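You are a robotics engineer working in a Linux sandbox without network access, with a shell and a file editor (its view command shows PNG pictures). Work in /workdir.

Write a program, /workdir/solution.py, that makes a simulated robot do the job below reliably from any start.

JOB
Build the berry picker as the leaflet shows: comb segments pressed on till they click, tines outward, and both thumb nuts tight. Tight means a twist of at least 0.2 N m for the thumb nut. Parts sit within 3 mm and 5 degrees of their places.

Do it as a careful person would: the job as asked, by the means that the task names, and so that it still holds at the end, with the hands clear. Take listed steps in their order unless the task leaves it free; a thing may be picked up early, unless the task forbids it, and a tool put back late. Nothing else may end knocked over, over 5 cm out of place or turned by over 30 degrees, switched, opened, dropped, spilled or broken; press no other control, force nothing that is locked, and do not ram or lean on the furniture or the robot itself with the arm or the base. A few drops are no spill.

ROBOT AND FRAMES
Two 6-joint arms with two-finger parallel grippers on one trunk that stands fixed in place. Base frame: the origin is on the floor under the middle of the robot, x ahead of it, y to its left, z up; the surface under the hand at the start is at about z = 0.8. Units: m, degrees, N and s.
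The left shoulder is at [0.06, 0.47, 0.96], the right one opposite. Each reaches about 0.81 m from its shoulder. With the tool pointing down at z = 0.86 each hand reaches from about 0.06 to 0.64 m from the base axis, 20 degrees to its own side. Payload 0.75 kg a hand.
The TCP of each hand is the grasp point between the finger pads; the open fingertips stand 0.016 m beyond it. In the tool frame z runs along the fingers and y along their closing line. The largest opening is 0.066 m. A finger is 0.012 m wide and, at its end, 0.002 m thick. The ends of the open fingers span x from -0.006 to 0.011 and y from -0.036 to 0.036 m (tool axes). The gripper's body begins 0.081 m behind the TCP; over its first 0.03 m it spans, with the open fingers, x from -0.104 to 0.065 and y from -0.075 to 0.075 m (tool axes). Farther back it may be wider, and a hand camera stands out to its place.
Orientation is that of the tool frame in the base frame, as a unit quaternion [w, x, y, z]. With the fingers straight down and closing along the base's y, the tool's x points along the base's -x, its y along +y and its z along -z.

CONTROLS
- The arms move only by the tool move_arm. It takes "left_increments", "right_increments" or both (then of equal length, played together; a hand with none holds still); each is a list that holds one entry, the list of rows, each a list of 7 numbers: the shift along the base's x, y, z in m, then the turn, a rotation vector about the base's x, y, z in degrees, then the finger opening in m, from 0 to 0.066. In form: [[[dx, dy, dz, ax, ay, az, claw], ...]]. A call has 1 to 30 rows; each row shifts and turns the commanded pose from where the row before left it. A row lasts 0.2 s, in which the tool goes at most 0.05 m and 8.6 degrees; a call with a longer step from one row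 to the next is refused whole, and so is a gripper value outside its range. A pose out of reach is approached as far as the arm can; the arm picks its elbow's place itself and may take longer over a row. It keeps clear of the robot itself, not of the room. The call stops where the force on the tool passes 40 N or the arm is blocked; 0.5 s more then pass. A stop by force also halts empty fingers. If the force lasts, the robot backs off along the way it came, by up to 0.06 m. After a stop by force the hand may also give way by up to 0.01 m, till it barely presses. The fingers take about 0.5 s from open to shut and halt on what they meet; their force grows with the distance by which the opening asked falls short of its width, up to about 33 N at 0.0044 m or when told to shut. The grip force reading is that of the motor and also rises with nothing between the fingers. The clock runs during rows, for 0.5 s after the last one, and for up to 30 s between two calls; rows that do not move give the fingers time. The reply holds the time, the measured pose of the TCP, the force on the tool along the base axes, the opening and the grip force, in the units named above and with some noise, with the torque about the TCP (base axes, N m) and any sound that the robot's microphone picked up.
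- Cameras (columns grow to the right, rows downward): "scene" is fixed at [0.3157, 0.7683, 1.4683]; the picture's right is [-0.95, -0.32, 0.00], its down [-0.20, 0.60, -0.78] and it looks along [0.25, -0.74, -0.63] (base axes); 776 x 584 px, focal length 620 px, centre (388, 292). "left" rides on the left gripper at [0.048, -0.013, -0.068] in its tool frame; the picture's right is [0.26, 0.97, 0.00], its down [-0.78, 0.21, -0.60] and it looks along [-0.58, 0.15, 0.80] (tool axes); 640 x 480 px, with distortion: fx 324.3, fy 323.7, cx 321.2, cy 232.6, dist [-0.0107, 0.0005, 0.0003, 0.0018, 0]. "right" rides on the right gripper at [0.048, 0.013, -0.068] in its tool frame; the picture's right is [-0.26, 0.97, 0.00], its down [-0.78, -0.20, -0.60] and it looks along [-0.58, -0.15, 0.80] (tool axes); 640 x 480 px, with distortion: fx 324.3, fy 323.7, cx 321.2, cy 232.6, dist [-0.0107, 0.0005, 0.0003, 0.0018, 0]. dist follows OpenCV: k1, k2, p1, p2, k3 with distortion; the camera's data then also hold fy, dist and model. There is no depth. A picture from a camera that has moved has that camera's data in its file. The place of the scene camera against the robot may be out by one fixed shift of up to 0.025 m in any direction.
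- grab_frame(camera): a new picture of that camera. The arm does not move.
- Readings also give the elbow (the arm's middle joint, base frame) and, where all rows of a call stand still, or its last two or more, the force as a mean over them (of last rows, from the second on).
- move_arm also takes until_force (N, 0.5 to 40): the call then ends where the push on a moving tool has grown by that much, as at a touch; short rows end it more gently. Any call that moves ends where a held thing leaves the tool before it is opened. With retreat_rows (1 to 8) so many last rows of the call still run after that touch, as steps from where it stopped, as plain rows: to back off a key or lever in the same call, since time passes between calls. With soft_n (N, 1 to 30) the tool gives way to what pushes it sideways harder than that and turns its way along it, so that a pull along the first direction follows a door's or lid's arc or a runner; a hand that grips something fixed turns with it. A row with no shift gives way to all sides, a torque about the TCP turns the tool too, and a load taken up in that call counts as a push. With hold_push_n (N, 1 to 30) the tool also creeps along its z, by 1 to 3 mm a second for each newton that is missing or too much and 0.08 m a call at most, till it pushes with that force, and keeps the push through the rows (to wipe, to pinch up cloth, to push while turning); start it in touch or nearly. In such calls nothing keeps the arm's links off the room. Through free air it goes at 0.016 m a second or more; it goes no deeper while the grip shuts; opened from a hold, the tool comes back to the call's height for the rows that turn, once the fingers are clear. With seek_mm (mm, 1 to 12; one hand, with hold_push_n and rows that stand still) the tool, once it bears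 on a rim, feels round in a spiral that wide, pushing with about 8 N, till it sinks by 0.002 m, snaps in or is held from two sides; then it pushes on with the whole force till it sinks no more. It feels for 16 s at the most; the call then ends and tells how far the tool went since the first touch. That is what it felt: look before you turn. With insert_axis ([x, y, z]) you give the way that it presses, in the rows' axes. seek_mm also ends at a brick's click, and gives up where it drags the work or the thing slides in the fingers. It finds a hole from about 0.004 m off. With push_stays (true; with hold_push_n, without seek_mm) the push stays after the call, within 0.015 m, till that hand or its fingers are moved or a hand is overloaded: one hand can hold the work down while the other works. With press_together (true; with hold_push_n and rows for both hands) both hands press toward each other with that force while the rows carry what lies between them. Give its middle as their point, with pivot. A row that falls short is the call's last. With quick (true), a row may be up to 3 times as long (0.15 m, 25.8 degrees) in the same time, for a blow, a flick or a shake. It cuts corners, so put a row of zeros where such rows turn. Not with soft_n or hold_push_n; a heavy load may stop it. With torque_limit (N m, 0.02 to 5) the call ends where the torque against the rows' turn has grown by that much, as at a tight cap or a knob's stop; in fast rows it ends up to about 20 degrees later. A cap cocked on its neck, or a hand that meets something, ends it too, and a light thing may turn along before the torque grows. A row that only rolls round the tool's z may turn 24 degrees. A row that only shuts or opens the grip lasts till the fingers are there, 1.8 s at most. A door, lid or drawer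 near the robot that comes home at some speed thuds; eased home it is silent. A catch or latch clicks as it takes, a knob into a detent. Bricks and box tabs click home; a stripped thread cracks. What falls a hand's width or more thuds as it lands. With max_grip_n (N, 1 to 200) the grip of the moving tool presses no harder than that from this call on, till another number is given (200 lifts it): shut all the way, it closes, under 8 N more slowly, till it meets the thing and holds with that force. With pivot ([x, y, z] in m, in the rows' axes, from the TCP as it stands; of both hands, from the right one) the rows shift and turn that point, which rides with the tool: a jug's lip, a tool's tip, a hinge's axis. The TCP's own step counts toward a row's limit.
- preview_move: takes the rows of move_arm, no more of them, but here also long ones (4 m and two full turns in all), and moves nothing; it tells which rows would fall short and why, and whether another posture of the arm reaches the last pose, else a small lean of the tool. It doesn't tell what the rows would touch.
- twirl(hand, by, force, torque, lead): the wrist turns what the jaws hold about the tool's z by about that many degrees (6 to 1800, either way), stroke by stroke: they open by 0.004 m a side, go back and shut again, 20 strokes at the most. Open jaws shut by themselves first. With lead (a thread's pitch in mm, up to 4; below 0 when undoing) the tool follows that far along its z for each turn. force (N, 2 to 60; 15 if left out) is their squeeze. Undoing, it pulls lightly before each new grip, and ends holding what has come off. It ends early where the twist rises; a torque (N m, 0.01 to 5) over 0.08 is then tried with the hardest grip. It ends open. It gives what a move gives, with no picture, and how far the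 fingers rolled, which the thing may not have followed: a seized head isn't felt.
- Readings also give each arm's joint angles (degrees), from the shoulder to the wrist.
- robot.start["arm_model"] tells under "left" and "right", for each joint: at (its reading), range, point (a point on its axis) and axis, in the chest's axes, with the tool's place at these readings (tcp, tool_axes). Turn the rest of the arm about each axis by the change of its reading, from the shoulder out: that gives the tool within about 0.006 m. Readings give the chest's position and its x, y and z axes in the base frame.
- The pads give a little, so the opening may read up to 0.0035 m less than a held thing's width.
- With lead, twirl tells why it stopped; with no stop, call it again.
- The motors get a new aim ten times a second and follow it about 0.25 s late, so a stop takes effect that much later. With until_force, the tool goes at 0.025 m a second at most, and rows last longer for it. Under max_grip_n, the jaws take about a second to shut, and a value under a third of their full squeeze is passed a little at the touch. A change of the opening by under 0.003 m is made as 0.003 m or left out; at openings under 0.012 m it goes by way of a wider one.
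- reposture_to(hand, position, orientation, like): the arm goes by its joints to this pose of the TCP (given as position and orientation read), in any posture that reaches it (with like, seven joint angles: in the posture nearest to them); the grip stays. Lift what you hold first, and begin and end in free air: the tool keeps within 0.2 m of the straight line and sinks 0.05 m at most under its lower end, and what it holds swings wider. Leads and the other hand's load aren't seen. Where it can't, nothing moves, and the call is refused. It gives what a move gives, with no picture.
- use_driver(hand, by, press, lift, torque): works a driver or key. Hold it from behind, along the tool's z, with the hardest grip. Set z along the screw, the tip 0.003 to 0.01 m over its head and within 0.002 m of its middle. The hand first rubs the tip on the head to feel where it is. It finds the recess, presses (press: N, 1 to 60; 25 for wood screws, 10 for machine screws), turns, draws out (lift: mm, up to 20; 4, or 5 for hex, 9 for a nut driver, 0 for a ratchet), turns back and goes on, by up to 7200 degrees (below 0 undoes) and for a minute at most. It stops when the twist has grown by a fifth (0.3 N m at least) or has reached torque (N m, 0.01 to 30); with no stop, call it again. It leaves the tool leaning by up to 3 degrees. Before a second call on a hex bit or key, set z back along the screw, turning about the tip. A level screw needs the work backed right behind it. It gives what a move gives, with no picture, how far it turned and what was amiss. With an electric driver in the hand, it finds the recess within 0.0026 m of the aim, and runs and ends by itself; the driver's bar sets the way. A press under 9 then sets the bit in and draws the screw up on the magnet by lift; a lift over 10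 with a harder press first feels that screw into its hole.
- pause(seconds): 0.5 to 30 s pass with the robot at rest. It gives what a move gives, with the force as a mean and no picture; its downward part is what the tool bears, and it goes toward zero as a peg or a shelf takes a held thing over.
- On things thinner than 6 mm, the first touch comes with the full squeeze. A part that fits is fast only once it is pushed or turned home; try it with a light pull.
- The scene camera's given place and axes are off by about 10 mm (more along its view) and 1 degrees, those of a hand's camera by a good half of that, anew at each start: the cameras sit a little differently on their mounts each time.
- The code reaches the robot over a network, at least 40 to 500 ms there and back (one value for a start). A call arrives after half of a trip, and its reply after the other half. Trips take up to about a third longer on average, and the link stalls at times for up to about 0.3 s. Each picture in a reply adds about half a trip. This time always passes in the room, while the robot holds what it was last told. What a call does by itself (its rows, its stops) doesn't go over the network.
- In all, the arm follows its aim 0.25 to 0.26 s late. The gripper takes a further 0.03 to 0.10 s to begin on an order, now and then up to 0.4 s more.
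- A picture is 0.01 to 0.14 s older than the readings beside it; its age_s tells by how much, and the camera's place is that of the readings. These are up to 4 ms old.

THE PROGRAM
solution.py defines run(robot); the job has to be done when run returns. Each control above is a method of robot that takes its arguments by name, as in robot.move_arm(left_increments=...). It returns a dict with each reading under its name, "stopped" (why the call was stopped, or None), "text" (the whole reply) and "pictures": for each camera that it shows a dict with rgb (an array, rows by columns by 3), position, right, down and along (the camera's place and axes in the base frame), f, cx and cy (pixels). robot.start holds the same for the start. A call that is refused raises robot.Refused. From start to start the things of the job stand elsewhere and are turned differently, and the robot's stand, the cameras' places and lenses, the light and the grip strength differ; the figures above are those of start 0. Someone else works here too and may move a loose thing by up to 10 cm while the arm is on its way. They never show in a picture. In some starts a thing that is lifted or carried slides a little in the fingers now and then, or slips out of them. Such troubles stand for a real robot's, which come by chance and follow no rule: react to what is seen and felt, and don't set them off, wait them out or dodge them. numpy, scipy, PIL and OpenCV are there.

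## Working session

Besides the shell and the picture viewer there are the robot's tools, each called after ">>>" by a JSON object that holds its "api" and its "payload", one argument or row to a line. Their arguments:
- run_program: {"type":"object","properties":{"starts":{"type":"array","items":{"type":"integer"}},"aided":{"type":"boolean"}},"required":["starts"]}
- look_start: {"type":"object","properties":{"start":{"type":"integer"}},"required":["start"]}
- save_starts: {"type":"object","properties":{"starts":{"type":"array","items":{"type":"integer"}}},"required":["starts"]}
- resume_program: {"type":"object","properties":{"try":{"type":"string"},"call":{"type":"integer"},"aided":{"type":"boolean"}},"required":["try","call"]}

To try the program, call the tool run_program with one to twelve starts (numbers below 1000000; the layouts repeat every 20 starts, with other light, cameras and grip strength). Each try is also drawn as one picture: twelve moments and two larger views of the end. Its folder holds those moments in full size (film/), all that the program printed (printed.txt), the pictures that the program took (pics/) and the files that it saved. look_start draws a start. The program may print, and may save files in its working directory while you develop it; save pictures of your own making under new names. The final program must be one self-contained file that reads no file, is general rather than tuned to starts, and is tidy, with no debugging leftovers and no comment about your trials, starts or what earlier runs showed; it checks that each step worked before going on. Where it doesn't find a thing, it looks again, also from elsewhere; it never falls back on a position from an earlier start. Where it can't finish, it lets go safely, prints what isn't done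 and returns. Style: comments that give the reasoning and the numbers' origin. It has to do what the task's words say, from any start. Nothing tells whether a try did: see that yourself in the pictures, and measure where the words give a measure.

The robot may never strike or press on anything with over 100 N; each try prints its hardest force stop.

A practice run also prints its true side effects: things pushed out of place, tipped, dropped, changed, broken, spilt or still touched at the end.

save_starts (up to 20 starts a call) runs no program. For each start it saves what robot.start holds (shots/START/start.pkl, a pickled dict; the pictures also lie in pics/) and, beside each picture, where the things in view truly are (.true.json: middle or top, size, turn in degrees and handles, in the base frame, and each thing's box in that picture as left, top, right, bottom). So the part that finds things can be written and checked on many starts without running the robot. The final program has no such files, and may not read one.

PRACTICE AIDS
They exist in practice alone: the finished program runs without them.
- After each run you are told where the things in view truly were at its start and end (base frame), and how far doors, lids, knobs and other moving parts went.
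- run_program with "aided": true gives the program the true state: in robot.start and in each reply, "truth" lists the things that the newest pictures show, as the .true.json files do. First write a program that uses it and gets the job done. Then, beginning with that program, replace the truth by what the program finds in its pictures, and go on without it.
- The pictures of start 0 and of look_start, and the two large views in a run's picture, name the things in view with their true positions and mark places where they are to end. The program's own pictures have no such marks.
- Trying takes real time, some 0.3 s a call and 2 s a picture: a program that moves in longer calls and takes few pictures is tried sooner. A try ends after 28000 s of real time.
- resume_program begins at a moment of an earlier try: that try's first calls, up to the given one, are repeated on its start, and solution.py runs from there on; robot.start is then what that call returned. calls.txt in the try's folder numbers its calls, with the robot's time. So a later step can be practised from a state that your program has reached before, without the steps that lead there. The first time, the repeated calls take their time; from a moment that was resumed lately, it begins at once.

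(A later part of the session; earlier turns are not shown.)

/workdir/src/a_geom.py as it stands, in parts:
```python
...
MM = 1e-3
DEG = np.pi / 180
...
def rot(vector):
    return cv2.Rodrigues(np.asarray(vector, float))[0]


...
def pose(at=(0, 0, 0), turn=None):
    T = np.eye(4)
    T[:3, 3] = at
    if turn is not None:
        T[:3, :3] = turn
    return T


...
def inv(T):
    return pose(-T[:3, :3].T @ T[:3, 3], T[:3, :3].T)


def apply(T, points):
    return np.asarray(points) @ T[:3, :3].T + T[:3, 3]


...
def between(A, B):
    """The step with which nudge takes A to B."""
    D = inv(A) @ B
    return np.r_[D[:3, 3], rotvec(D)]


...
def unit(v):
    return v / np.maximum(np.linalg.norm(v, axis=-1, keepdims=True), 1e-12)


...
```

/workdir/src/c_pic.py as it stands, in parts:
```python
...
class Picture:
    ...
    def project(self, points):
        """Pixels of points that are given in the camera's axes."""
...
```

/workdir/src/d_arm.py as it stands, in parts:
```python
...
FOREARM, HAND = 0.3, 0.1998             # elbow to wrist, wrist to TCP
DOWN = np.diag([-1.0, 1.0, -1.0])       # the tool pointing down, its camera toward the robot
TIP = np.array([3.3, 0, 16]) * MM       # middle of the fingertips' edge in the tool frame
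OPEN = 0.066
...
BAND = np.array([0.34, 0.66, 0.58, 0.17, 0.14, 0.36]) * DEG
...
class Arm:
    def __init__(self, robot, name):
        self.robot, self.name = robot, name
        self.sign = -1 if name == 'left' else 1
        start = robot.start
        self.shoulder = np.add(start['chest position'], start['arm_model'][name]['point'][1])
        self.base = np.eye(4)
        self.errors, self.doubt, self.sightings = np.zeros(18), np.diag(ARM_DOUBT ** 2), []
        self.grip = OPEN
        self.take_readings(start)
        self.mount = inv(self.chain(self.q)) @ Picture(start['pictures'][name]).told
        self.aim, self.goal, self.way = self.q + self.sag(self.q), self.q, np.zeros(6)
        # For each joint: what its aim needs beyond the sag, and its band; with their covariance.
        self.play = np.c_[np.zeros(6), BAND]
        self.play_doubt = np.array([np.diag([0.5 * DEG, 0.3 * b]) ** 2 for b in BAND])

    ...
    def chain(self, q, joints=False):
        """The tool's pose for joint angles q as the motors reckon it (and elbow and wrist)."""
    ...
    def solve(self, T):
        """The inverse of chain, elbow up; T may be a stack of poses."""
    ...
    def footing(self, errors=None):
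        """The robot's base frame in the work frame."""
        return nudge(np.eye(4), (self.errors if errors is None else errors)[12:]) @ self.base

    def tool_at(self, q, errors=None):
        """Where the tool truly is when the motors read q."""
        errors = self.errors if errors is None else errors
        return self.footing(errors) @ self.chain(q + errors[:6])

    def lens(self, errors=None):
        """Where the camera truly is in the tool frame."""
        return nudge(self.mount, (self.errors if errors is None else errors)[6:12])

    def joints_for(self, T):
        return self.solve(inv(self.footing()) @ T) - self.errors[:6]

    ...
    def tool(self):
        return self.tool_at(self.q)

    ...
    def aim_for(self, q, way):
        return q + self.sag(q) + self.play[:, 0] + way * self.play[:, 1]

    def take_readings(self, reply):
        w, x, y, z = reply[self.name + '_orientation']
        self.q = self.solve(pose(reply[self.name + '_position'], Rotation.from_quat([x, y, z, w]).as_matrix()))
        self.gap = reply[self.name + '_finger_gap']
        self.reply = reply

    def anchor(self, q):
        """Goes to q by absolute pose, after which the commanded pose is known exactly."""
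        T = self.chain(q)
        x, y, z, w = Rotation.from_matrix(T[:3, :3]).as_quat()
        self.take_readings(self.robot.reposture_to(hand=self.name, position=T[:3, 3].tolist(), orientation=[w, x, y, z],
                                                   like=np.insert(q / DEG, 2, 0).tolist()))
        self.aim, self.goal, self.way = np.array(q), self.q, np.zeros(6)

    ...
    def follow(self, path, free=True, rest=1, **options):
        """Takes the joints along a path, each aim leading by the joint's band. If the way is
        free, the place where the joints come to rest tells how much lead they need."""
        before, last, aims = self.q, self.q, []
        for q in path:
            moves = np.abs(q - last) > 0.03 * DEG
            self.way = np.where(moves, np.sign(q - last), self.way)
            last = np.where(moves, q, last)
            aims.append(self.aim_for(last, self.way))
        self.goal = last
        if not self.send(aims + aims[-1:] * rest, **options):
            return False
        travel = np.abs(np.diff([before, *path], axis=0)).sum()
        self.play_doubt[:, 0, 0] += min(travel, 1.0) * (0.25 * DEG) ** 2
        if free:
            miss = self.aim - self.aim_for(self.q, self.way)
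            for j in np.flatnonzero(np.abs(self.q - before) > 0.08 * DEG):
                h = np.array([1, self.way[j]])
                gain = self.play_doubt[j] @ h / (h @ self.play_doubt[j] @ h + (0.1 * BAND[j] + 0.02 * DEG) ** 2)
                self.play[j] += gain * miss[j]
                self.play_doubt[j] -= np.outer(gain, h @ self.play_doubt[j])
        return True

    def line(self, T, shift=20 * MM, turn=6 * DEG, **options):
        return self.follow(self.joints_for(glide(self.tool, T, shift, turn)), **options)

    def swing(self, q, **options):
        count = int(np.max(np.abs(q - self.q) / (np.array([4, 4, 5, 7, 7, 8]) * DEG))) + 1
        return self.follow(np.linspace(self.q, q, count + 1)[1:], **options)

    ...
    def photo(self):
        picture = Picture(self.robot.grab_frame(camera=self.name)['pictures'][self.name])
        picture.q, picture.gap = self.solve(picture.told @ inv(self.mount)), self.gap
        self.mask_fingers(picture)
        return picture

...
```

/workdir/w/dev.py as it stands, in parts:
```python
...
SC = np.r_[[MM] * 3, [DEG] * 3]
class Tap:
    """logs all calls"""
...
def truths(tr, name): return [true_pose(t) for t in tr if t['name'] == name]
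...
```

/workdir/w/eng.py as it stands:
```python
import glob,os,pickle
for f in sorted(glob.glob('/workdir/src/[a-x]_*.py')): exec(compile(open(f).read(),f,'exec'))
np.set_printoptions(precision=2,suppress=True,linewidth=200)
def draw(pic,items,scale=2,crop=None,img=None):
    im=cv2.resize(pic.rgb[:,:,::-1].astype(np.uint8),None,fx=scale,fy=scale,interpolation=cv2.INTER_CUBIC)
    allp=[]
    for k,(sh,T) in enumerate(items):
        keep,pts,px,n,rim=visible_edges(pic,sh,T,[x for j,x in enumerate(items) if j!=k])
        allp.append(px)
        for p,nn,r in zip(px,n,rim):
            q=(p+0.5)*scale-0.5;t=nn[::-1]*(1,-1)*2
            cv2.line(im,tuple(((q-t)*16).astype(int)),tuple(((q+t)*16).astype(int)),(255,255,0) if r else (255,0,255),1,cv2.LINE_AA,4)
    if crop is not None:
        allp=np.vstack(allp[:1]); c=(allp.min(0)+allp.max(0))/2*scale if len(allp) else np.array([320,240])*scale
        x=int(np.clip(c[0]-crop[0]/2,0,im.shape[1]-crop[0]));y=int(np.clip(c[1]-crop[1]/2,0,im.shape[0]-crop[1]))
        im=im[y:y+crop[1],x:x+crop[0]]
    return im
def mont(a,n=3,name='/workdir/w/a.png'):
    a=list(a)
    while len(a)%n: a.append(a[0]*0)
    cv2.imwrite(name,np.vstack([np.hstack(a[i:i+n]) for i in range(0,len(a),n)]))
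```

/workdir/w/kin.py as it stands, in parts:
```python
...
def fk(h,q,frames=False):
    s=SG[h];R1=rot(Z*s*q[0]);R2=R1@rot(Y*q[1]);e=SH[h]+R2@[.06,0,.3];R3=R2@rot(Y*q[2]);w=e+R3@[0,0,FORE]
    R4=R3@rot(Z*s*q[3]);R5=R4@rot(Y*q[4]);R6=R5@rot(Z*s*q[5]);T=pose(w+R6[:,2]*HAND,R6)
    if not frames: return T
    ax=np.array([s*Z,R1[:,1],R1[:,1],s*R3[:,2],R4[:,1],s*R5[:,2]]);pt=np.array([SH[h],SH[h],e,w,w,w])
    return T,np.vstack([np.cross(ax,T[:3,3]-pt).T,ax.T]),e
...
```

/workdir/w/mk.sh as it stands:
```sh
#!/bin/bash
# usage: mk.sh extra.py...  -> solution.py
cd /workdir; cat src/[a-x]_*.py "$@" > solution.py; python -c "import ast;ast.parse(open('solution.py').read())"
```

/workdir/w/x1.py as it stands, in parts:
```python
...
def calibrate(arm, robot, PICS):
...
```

```bash
cd /workdir && python - <<'E'
s=open('src/d_arm.py').read()
s=s.replace("miss = self.aim - self.aim_for(self.q, self.way)\n","miss = np.clip(self.aim - self.aim_for(self.q, self.way), -0.5 * DEG, 0.5 * DEG)\n")
s=s.replace("(0.1 * BAND[j] + 0.02 * DEG) ** 2)","(0.25 * DEG) ** 2)")
s=s.replace("np.diag([0.5 * DEG, 0.3 * b])","np.diag([0.4 * DEG, 0.15 * b])")
s=s.replace("min(travel, 1.0) * (0.25 * DEG) ** 2","min(travel, 1.0) * (0.12 * DEG) ** 2")
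open('src/d_arm.py','w').write(s)
E
cat > w/r2.py <<'E'

def setup(robot):
    robot = Tap(robot); F = truths(robot.start['truth'], 'picker floor')[0]
    L, R = Arm(robot, 'left'), Arm(robot, 'right')
    for a in (L, R):
        a.park = a.solve(pose((.22, -a.sign * .33, 1.12), DOWN)); a.anchor(a.park); a.base = inv(F)
    return robot, F, L, R

def run(robot):
    robot, F, L, R = setup(robot); PICS = []
    try:
        for a in (L, R):
            robot.tag = 'cal'; calibrate(a, robot, PICS)
            if a is L: a.swing(a.park)
        a = R
        def raw(rows, **o):
            r = robot.move_arm(right_increments=[[[*map(float, x), .066] for x in rows]], **o); a.take_readings(r)
            return np.r_[np.array(r['right_position']) * 1e3, np.array(r['right_joint angles'])[[0, 1, 3, 4, 5, 6]], r.get('right_mean force', r['right_wrist_force'])]
        def show(n, v):
            v = np.array(v); print(n, 'mean', v.mean(0)); print(v - v.mean(0))
        sh = apply(a.footing(), a.shoulder); u = unit(np.r_[-sh[:2], 0])
        T = pose(sh + u * np.sqrt(.57 ** 2 - .17 ** 2) + Z * (.17 - HAND), DOWN); T[:3, 3] += [-.05, .035, 0]; a.line(T); a.anchor(a.q)
        z6 = np.zeros(6); dz = np.r_[0, 0, 1e-3, 0, 0, 0]
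        robot.tag = 'id'
        show('zero', [raw([z6] * 3) for i in range(6)])
        show('tiny', [raw([dz * .02 * (-1) ** i, z6, z6]) for i in range(8)])
        show('updown', [raw([dz * 10] + [-dz * 2.5] * 4 + [z6] * 2) for i in range(8)])
        show('updown slow', [raw([dz * 10] + [-dz * .5] * 20 + [z6] * 2) for i in range(8)])
        show('updown until', [raw([dz * 10] + [-dz * 2.5] * 4 + [z6] * 2, until_force=35) for i in range(8)])
        show('updown soft', [raw([dz * 10] + [-dz * 2.5] * 4 + [z6] * 2, soft_n=30) for i in range(8)])
        q = a.aim.copy(); v = []
        for i in range(6):
            a.anchor(q + np.array([0, 0, -2, 0, 2, 0]) * DEG); a.anchor(q); r = a.reply
            v.append(np.r_[np.array(r['right_position']) * 1e3, np.array(r['right_joint angles'])[[0, 1, 3, 4, 5, 6]], r['right_wrist_force']])
        show('reposture', v); print(q / DEG, a.chain(q)[:3, 3] * 1e3)
        # body shape: the right hand seen by the left camera
        robot.tag = 'body'
        C = apply(inv(F), np.array([.37, -.17, 1.05]))
        R0 = rot(Z * -75 * DEG) @ rot(-Y * 62 * DEG) @ DOWN
        d = R0 @ unit(L.lens()[:3, :3] @ np.array([0, -.45, 1.0]))
        T = pose(C + Z * .07 - d * .30 - R0 @ L.lens()[:3, 3], R0)
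        a.swing(a.joints_for(pose(C, rot(Z * 15 * DEG) @ DOWN)))
        L.grip = OPEN; L.swing(L.joints_for(T), rest=2)
        for yaw, g in ((15, OPEN), (60, OPEN), (105, OPEN), (105, .02), (150, .02), (195, .02), (-75, OPEN)):
            a.grip = g; a.swing(a.joints_for(pose(C, rot(Z * yaw * DEG) @ DOWN)), rest=3)
            p = L.photo(); p.other = inv(L.tool_at(p.q) @ L.lens()) @ a.tool; p.ogap = a.gap; PICS.append(p)
        L.swing(L.park)
        # is the floor loose? push a rod sideways with the shut fingers
        robot.tag = 'push'; a.grip = 0
        Rr = DOWN
        a.swing(a.joints_for(pose(np.array([0.0115, -.085, .13]) - Rr @ TIP, Rr)))
        for y, z in ((-.085, .1), (-.078, .075), (-.066, .075), (-.06, .075), (-.055, .075), (-.05, .075), (-.045, .075), (-.078, .075), (-.078, .13)):
            T = pose(np.array([0.0115, y, z]) - Rr @ TIP, Rr); a.line(T, shift=5 * MM, free=y < -.07)
            p = a.photo(); PICS.append(p)
            print('push', y, (a.tool[:3, 3] - T[:3, 3]) / MM, a.reply['right_wrist_force'], [between(F, t) / SC for t in truths(robot.truth_now, 'picker floor')])
        pickle.dump([{k: v for k, v in a.__dict__.items() if k != 'robot'} for a in (L, R)], open('arms.pkl', 'wb'))
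    finally:
        for p in PICS: p.rgb = p.rgb.astype(np.uint8); p.smooth = None
        pickle.dump(([p.__dict__ for p in PICS], [], robot.calls), open('log.pkl', 'wb'))
E
w/mk.sh w/dev.py w/x1.py w/r2.py
```

```text
(no output)
```

>>> {"api": "run_program", "payload": {
  "starts": [2],
  "aided": true
}}

```text
start 2: the program ran to its end; ended at 256 s after 128 calls; force stops 0; side effects: none; picture: runs/007_start2/film.png
truly, at the start (base frame, m): clamp bar middle [0.435, -0.315, 0.829], turned -90.0 degrees; picker side middle [0.505, 0.235, 0.852], turned -90.0 degrees; picker side middle [0.505, 0.175, 0.852], turned -90.0 degrees; picker back middle [0.555, -0.295, 0.852], turned -90.0 degrees; berry gate middle [0.505, -0.295, 0.847], turned -90.0 degrees; handle plate middle [0.314, -0.358, 0.84], turned -156.0 degrees; comb segment middle [0.397, 0.311, 0.824], turned 80.0 degrees; comb segment middle [0.501, 0.104, 0.824], turned 58.0 degrees; comb segment middle [0.345, 0.211, 0.824], turned -90.0 degrees; comb segment middle [0.288, 0.166, 0.824], turned -84.0 degrees; comb segment middle [0.345, 0.115, 0.824], turned -90.0 degrees; comb segment middle [0.288, -0.161, 0.824], turned -89.0 degrees; thumb nut middle [0.282, -0.089, 0.823], turned -2.0 degrees; thumb nut middle [0.25, 0.032, 0.823], turned -71.0 degrees; picker floor middle [0.425, -0.045, 0.862], turned -90.0 degrees; picker work board middle [0.445, -0.045, 0.807], turned -90.0 degrees
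truly, at the end (base frame, m): clamp bar middle [0.435, -0.315, 0.829], turned -90.0 degrees; picker side middle [0.505, 0.175, 0.852], turned -90.0 degrees; picker back middle [0.555, -0.295, 0.852], turned -90.0 degrees; berry gate middle [0.505, -0.295, 0.847], turned -90.0 degrees; handle plate middle [0.314, -0.358, 0.84], turned -156.0 degrees; comb segment middle [0.397, 0.311, 0.824], turned 80.0 degrees; comb segment middle [0.501, 0.104, 0.824], turned 58.0 degrees; comb segment middle [0.288, -0.161, 0.824], turned -89.0 degrees; thumb nut middle [0.282, -0.089, 0.823], turned -2.0 degrees; picker floor middle [0.428, -0.031, 0.862], turned -88.0 degrees; picker work board middle [0.445, -0.045, 0.807], turned -90.0 degrees; back wall block middle [0.53, -0.295, 0.824], turned -90.0 degrees; grow bag rim middle [0.429, 0.536, 0.993]; mycorrhizae pouch middle [0.759, -0.122, 0.854], turned -121.0 degrees; side wall block middle [0.515, 0.205, 0.824], turned 0.0 degrees; pouch top middle [0.819, -0.158, 0.927]
.15 -0.    1.64  2.04 -0.21]
 [ 0.01 -0.16  0.46  0.    0.   -0.07 -0.    0.05 -0.    0.11  0.1   0.17]
 [ 0.01 -0.16  0.96  0.    0.   -0.17 -0.    0.15 -0.   -1.14 -1.34 -0.22]
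 [ 0.31  0.54  1.26  0.    0.   -0.27 -0.    0.15 -0.   -0.57 -1.32  0.23]
 [-0.19 -0.16 -0.84  0.    0.    0.13 -0.   -0.05 -0.    0.21  0.25  0.19]
 [ 0.41  0.84  1.96  0.    0.   -0.37 -0.    0.15 -0.   -1.75 -1.87  0.24]]
updown soft mean [364.16 -18.21 926.14  56.2   41.7   51.77  -0.4   86.2   55.1    1.76   2.89   3.51]
[[-0.36 -0.49 -1.34  0.    0.    0.23 -0.   -0.1  -0.    0.41  0.63 -0.47]
 [ 0.14  0.11  0.16  0.    0.    0.02 -0.    0.   -0.   -0.25 -0.19  0.08]
 [-0.16 -0.39 -0.84  0.    0.    0.12 -0.    0.   -0.    0.61  0.7  -0.03]
 [ 0.04 -0.09  0.06  0.    0.    0.02 -0.    0.   -0.    0.09  0.2   0.23]
 [ 0.14  0.11  0.56  0.    0.   -0.07 -0.    0.   -0.   -0.13 -0.35  0.1 ]
 [-0.06  0.41  0.76  0.    0.   -0.17 -0.    0.1  -0.   -0.42 -0.56  0.17]
 [ 0.14  0.11  0.36  0.    0.   -0.07 -0.    0.   -0.   -0.33 -0.33 -0.26]
 [ 0.14  0.21  0.26  0.    0.   -0.07 -0.    0.   -0.   -0.02 -0.11  0.16]]
reposture mean [363.72 -18.75 924.47  56.2   41.72  52.07  -0.4   86.08  55.1    2.78   4.12   3.35]
[[-0.02  0.15  0.03  0.   -0.02  0.03 -0.   -0.08  0.    0.02 -1.22  0.35]
 [-0.02  0.25  0.83  0.   -0.02 -0.17 -0.    0.12  0.   -0.28  0.28  0.25]
 [-0.12 -0.35 -1.07  0.    0.08  0.13 -0.   -0.08  0.    0.62  0.98 -1.05]
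 [ 0.08 -0.05 -0.07  0.   -0.02  0.03 -0.    0.02  0.   -0.28 -0.42  0.25]
 [-0.22 -0.05 -0.67  0.   -0.02  0.13 -0.   -0.08  0.    0.72  0.98 -0.15]
 [ 0.28  0.05  0.93  0.   -0.02 -0.17 -0.    0.12  0.   -0.78 -0.62  0.35]]
[56.23 40.98 51.86 -0.53 86.11 55.11] [364.6 -17.7 932.5]
push -0.085 [-1.25  0.98  0.24] [1.7, 0.2, 3.4] [array([0., 0., 0., 0., 0., 0.])]
push -0.078 [1.02 0.66 0.64] [1.6, 0.8, 4.2] [array([0., 0., 0., 0., 0., 0.])]
push -0.066 [ 2.97 -2.7   3.31] [-10.8, -13.9, 1.6] [array([1., 2., 0., 0., 0., 1.])]
push -0.06 [ 4.19 -3.91  5.22] [-10.6, -13.5, 2.0] [array([2., 5., 0., 0., 0., 1.])]
push -0.055 [ 5.51 -6.14  6.51] [-11.2, -14.1, 3.3] [array([2., 8., 0., 0., 0., 2.])]
push -0.05 [ 6.72 -8.16  7.4 ] [-9.9, -14.8, 6.5] [array([ 3., 10.,  0.,  0.,  0.,  2.])]
push -0.045 [ 7.54 -8.88  8.42] [-10.1, -15.8, 4.5] [array([ 3., 14.,  0.,  0.,  0.,  2.])]
push -0.078 [ 0.02  0.16 -2.36] [11.0, 12.5, -0.8] [array([ 3., 14.,  0.,  0.,  0.,  2.])]
push -0.078 [-0.65 -0.57 -0.46] [-0.1, 0.1, -4.9] [array([ 3., 14.,  0.,  0.,  0.,  2.])]
```

```bash
cd /workdir && sed -n 19,56p runs/007_start2/printed.txt | cut -c1-200; cd w; cat > t16.py <<'E'
from eng import *
P,MV,CALLS=pickle.load(open('../runs/007_start2/log.pkl','rb'))
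out=[]
for d in P:
    if 'other' in d:
        p=Picture.__new__(Picture);p.__dict__=d
        im=((d['rgb'][:,:,::-1]/255.)**.6*255).astype(np.uint8).copy();im=cv2.resize(im,None,fx=2,fy=2,interpolation=cv2.INTER_CUBIC)
        T=d['other'];eye=inv(T)[:3,3];ax=0 if abs(eye[1])>abs(eye[0]) else 1
        def P2(u,z):
            v=np.zeros(3);v[ax]=u;v[2]=z;return tuple(((p.project(apply(T,v*MM))+.5)*2).astype(int))
        for u in range(-100,101,20):
            for z in range(-200,21,20): cv2.circle(im,P2(u,z),2,(0,255,255) if u and z else (0,0,255),-1)
        cv2.putText(im,'xy'[ax]+'+',P2(100,20),0,.8,(0,0,255),2)
        c=P2(0,-80);x=int(np.clip(c[0]-270,0,1280-540));y=int(np.clip(c[1]-280,0,960-540));print(eye,d['ogap'])
        out.append(im[y:y+540,x:x+540])
mont([out[i] for i in (0,2,3,4,5,6)],3)
E
python t16.py
```

```text
zero mean [363.8  -18.8  925.8   56.2   41.6   52.2   -0.4   86.    55.1    1.59   2.61   3.73]
[[ 0.    0.   -0.    0.    0.    0.   -0.    0.    0.    0.16 -0.07  0.  ]
 [ 0.    0.   -0.    0.    0.    0.   -0.    0.    0.    0.26 -0.18  0.18]
 [ 0.    0.   -0.    0.    0.    0.   -0.    0.    0.   -0.17  0.17 -0.1 ]
 [ 0.    0.   -0.    0.    0.    0.   -0.    0.    0.   -0.14  0.05  0.11]
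 [ 0.    0.   -0.    0.    0.    0.   -0.    0.    0.    0.07 -0.19 -0.16]
 [ 0.    0.   -0.    0.    0.    0.   -0.    0.    0.   -0.18  0.21 -0.04]]
tiny mean [363.8  -18.8  925.8   56.2   41.6   52.2   -0.4   86.    55.1    1.61   2.49   3.64]
[[-0.    0.   -0.    0.    0.    0.   -0.    0.   -0.    0.    0.04 -0.06]
 [-0.    0.   -0.    0.    0.    0.   -0.    0.   -0.    0.04 -0.2  -0.1 ]
 [-0.    0.   -0.    0.    0.    0.   -0.    0.   -0.    0.14  0.03  0.33]
 [-0.    0.   -0.    0.    0.    0.   -0.    0.   -0.   -0.23  0.07 -0.11]
 [-0.    0.   -0.    0.    0.    0.   -0.    0.   -0.    0.01 -0.08  0.15]
 [-0.    0.   -0.    0.    0.    0.   -0.    0.   -0.    0.14  0.13  0.12]
 [-0.    0.   -0.    0.    0.    0.   -0.    0.   -0.    0.09  0.01 -0.02]
 [-0.    0.   -0.    0.    0.    0.   -0.    0.   -0.   -0.22  0.03 -0.32]]
updown mean [363.7  -18.83 924.24  56.2   41.69  52.15  -0.4   86.01  55.1    2.35   3.6    3.11]
[[ 0.4   0.63  2.86  0.   -0.09 -0.35 -0.    0.19 -0.   -1.3  -1.81  0.78]
 [ 0.1   0.12 -0.14  0.    0.01 -0.05 -0.   -0.01 -0.   -0.07 -0.3   0.42]
 [-0.1  -0.27 -1.04  0.    0.01  0.15 -0.   -0.11 -0.    1.13  1.59  0.04]
 [ 0.   -0.17 -0.84  0.    0.01  0.15 -0.   -0.11 -0.    0.69  1.39  0.18]
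 [-0.2  -0.07 -0.14  0.    0.01 -0.05 -0.    0.09 -0.   -1.51 -2.02 -0.8 ]
 [-0.3  -0.57 -1.24  0.    0.01  0.25 -0.   -0.01 -0.    0.41  0.7  -0.39]
 [ 0.1   0.23  0.36  0.    0.01 -0.05 -0.   -0.01 -0.    0.33  0.33 -0.09]
 [ 0.    0.12  0.16  0.    0.01 -0.05 -0.   -0.01 -0.    0.32  0.14 -0.14]]
updown slow mean [363.78 -18.73 924.91  56.2   41.7   51.99  -0.4   86.14  55.1    1.23   2.02   2.89]
[[ 0.02  0.02  0.69  0.    0.   -0.09 -0.    0.06 -0.    0.1   0.44  0.04]
 [ 0.12  0.13  0.29  0.    0.    0.01 -0.   -0.04 -0.    1.36  2.01  0.81]
 [ 0.02 -0.07 -0.31  0.    0.    0.01 -0.   -0.04 -0.    1.45  2.61  0.29]
 [-0.07 -0.07 -0.31  0.    0.    0.01 -0.   -0.04 -0.   -0.89 -1.76 -0.37]
 [ 0.12  0.02  0.39  0.    0.   -0.09 -0.    0.06 -0.   -1.72 -2.03 -0.11]
 [-0.07 -0.07 -0.71  0.    0.    0.11 -0.   -0.04 -0.   -0.17 -0.77 -0.22]
 [ 0.02  0.13  0.09  0.    0.    0.01 -0.   -0.04 -0.    1.76  2.13  0.33]
 [-0.18 -0.07 -0.11  0.    0.    0.01 -0.    0.06 -0.   -1.87 -2.63 -0.74]]
updown until mean [363.89 -18.74 924.54  56.2   41.7   52.07  -0.4   86.05  55.1    2.48   3.76   3.32]
[[-0.19 -0.26 -1.14  0.    0.    0.23 -0.   -0.15 -0.    0.98  1.07 -0.09]
 [-0.09 -0.16 -1.14  0.    0.    0.23 -0.   -0.15 -0.    0.51  1.1  -0.3 ]
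 [-0.29 -0.46 -1.54  0.    0.    0.33 -0.   -0.15 -0.    1.64  2.04 -0.21]
[ 0.02  0.29 -0.15] 0.066
[-0.19  0.21 -0.15] 0.066
[-0.29  0.01 -0.15] 0.066
[-0.29  0.01 -0.15] 0.0205
[-0.21 -0.19 -0.15] 0.0205
[-0.01 -0.29 -0.15] 0.0205
[ 0.29 -0.02 -0.15] 0.066
```

View /workdir/w/a.png

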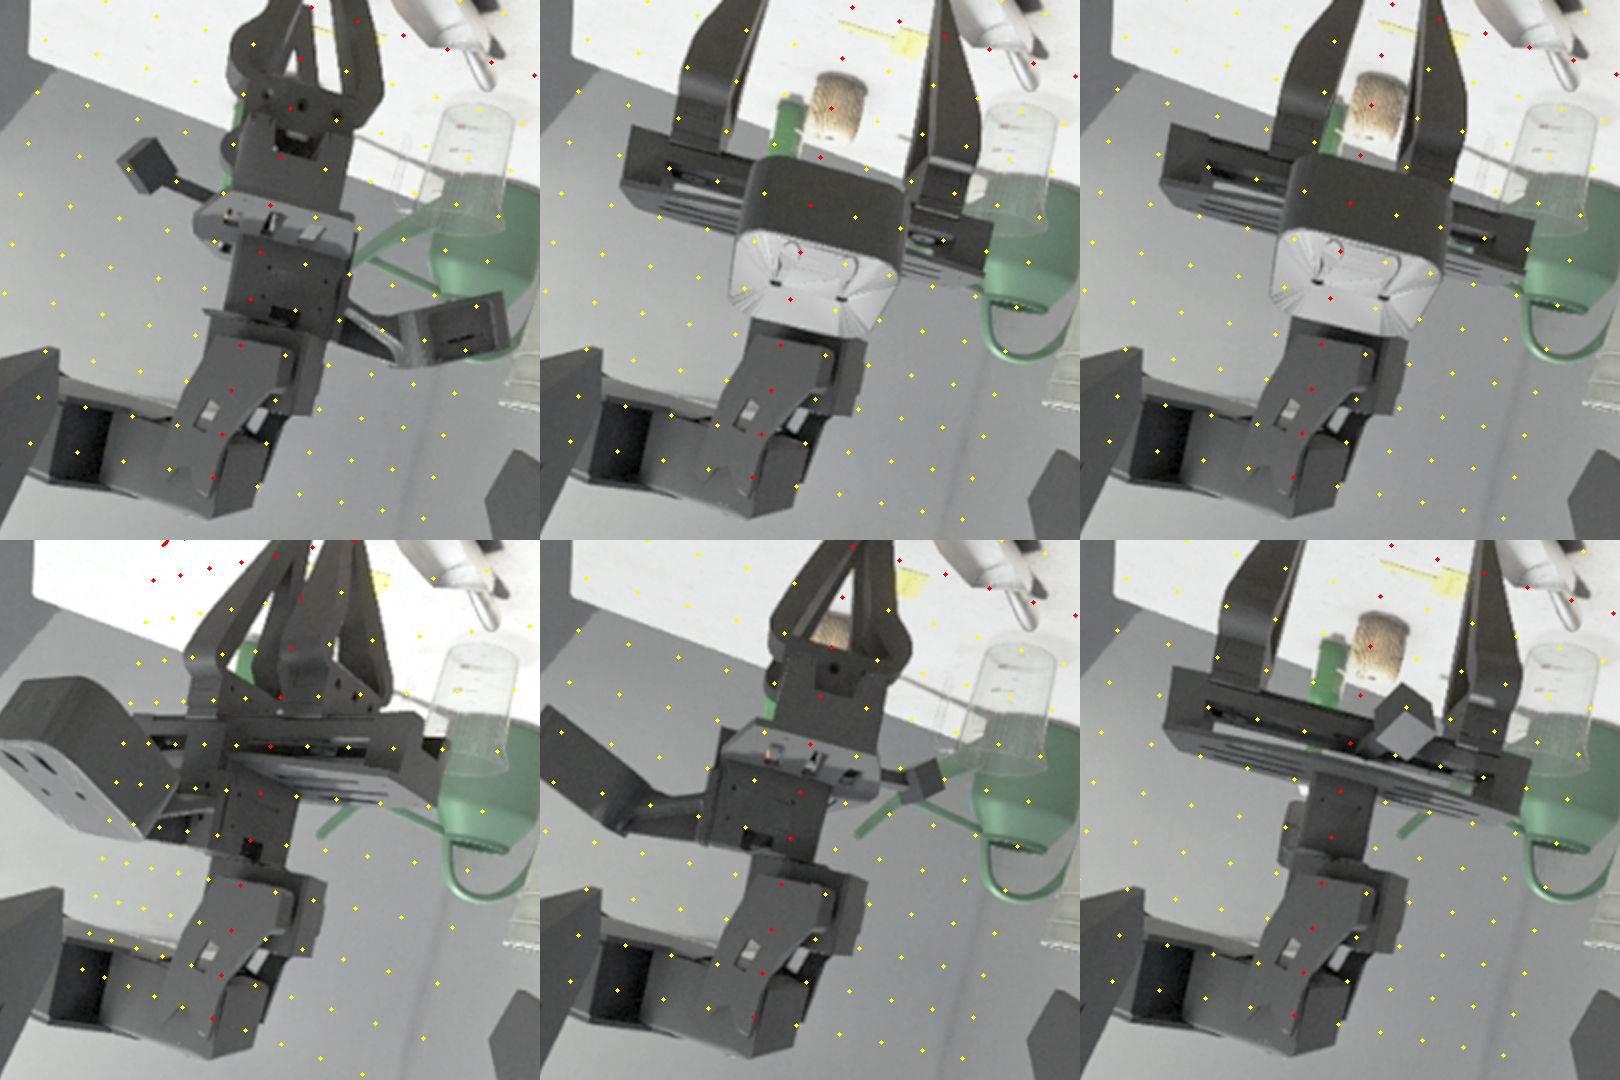

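```bash
cd /workdir/w
cat > t17.py <<'E'
from kin import *
P,MV,CALLS=pickle.load(open('../runs/006_start2/log.pkl','rb'))
C=[c for c in CALLS if c['name']=='move_arm' and c['tag']=='tiny'];T=[m for m in MV if m['tag']=='tiny']
tau=[];e=[]
for m,c in zip(T,C):
    q=np.array(c['r']['right_joint angles'])[[0,1,3,4,5,6]]*DEG;J=fk('right',q,True)[1]
    tau.append(J.T@np.r_[c['r']['right_wrist_force'],c['r']['right_moment']]);e.append(m['aim']-q)
tau=np.array(tau);e=np.array(e)
for j in range(6):
    print(j,'tau range',np.percentile(tau[:,j],[5,25,50,75,95]),'K',np.polyfit(e[:,j],tau[:,j],1),'corr',np.corrcoef(e[:,j],tau[:,j])[0,1].round(2),np.percentile(e[:,j]/DEG,[5,25,50,75,95]))
print(tau[:28].T)
E
python t17.py
```

```text
0 tau range [-0.81 -0.36 -0.05  0.26  0.64] K [-58.63  -0.09] corr -0.74 [-0.44 -0.34 -0.18  0.33  0.46]
1 tau range [-1.98 -0.81  1.16  2.27  2.81] K [54.76  1.92] corr 0.44 [-2.44 -2.01 -0.86 -0.61 -0.24]
2 tau range [-4.86 -3.75  1.91  4.12  5.06] K [-187.48   -0.96] corr -0.55 [-1.49 -0.82 -0.47  0.06  0.38]
3 tau range [-0.3  -0.18  0.01  0.11  0.3 ] K [-5.49 -0.02] corr -0.07 [-0.23 -0.11 -0.02  0.08  0.2 ]
4 tau range [-4.63 -3.2   1.13  3.1   4.21] K [18.84  0.4 ] corr 0.04 [-0.83 -0.53 -0.34 -0.13  0.44]
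5 tau range [-0.11 -0.08  0.    0.09  0.12] K [-12.31   0.01] corr -0.72 [-0.41 -0.21 -0.03  0.26  0.46]
[[-0.36 -0.21 -0.61 -0.08  0.1  -0.67  0.07  0.2  -0.06 -0.04 -0.79  0.65  0.3   0.59 -0.49 -0.17  0.53  0.23 -0.2   0.26  0.18  0.79 -0.5   0.04  0.59 -0.52 -0.77  0.13]
 [-0.67 -0.79  1.47 -0.58  1.83  1.41 -0.19  1.26  1.99 -0.8   1.07  2.24 -1.56  0.97  1.44  1.26 -0.83 -1.95  1.79 -0.89 -0.15  0.19  0.63  2.23 -0.59 -1.03  1.28  0.52]
 [-4.25 -4.32  4.05 -3.92  4.53  4.23 -4.19  4.01  0.09 -4.07  3.15  0.56 -2.48  1.92  3.49  2.84 -4.63 -2.33  4.54  0.69 -2.96  2.1  -2.09  1.13 -4.1  -4.45  3.07  2.06]
 [-0.21  0.04 -0.27  0.04  0.07 -0.2  -0.08  0.05  0.1   0.02 -0.24  0.23 -0.06  0.18 -0.07 -0.18  0.26  0.05 -0.12  0.11  0.02  0.35 -0.25  0.04  0.31 -0.26 -0.2   0.12]
 [-3.38 -3.35  2.9  -3.21  3.13  3.08 -3.57  2.97 -0.82 -3.28  2.31 -0.51 -1.39  1.27  2.41  2.02 -3.66 -1.07  3.14  0.99 -2.62  1.71 -2.09 -0.   -3.2  -3.28  2.05  1.6 ]
 [-0.13  0.09 -0.    0.07 -0.05 -0.08 -0.05  0.07  0.11  0.12 -0.05  0.1  -0.1   0.12  0.07 -0.1   0.   -0.09  0.04 -0.05 -0.08 -0.07 -0.09  0.08  0.14  0.07 -0.05  0.09]]
```

```bash
cd /workdir/w && cat > t17.py <<'E'
from kin import *
P,MV,CALLS=pickle.load(open('../runs/006_start2/log.pkl','rb'))
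C=[c for c in CALLS if c['name']=='move_arm' and c['tag']=='tiny'];T=[m for m in MV if m['tag']=='tiny']
for name in('pos','full','w.3','w.1'):
  A=[];b=[]
  for i,(m,c) in enumerate(zip(T,C)):
    q=np.array(c['r']['right_joint angles'])[[0,1,3,4,5,6]]*DEG;J=fk('right',q,True)[1]
    if name=='pos': M=np.linalg.pinv(J[:3].T)
    elif name=='full': M=np.linalg.inv(J.T)[:3]
    else:
        lam=float(name[1:]);M=np.linalg.solve(J@J.T+np.diag([0,0,0,1,1,1])*(1/lam)**2*.1,J)[:3]
    g=np.zeros((3,6));g[:,3*(i>=28):3*(i>=28)+3]=np.eye(3)
    A.append(np.c_[M*(m['aim']-q),g]);b.append(c['r']['right_wrist_force'])
  A=np.vstack(A);b=np.ravel(b);x=np.linalg.lstsq(A,b,rcond=None)[0];print(name,x,np.std(A@x-b),np.std(b))
E
python t17.py
```

```text
pos [ -74.65 -214.9  -712.09 -108.46 -710.4    -0.      9.65   12.54    8.93    8.23   10.83    7.74] 4.926056472454684 9.4999900793599
full [-58.27 -81.63 -99.81 156.65 338.02 -18.38   2.72   3.36   7.88   2.5    3.41   8.19] 4.312410307951808 9.4999900793599
w.3 [ -66.79 -269.12 -430.93 -166.04 -731.38  -54.44    4.29    5.26    8.      3.81    4.91    7.21] 4.958041473787271 9.4999900793599
w.1 [ -67.68 -223.13 -670.17 -122.87 -713.91 -294.81    9.02   11.66    8.95    7.67   10.16    7.78] 4.919724010641963 9.4999900793599
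```

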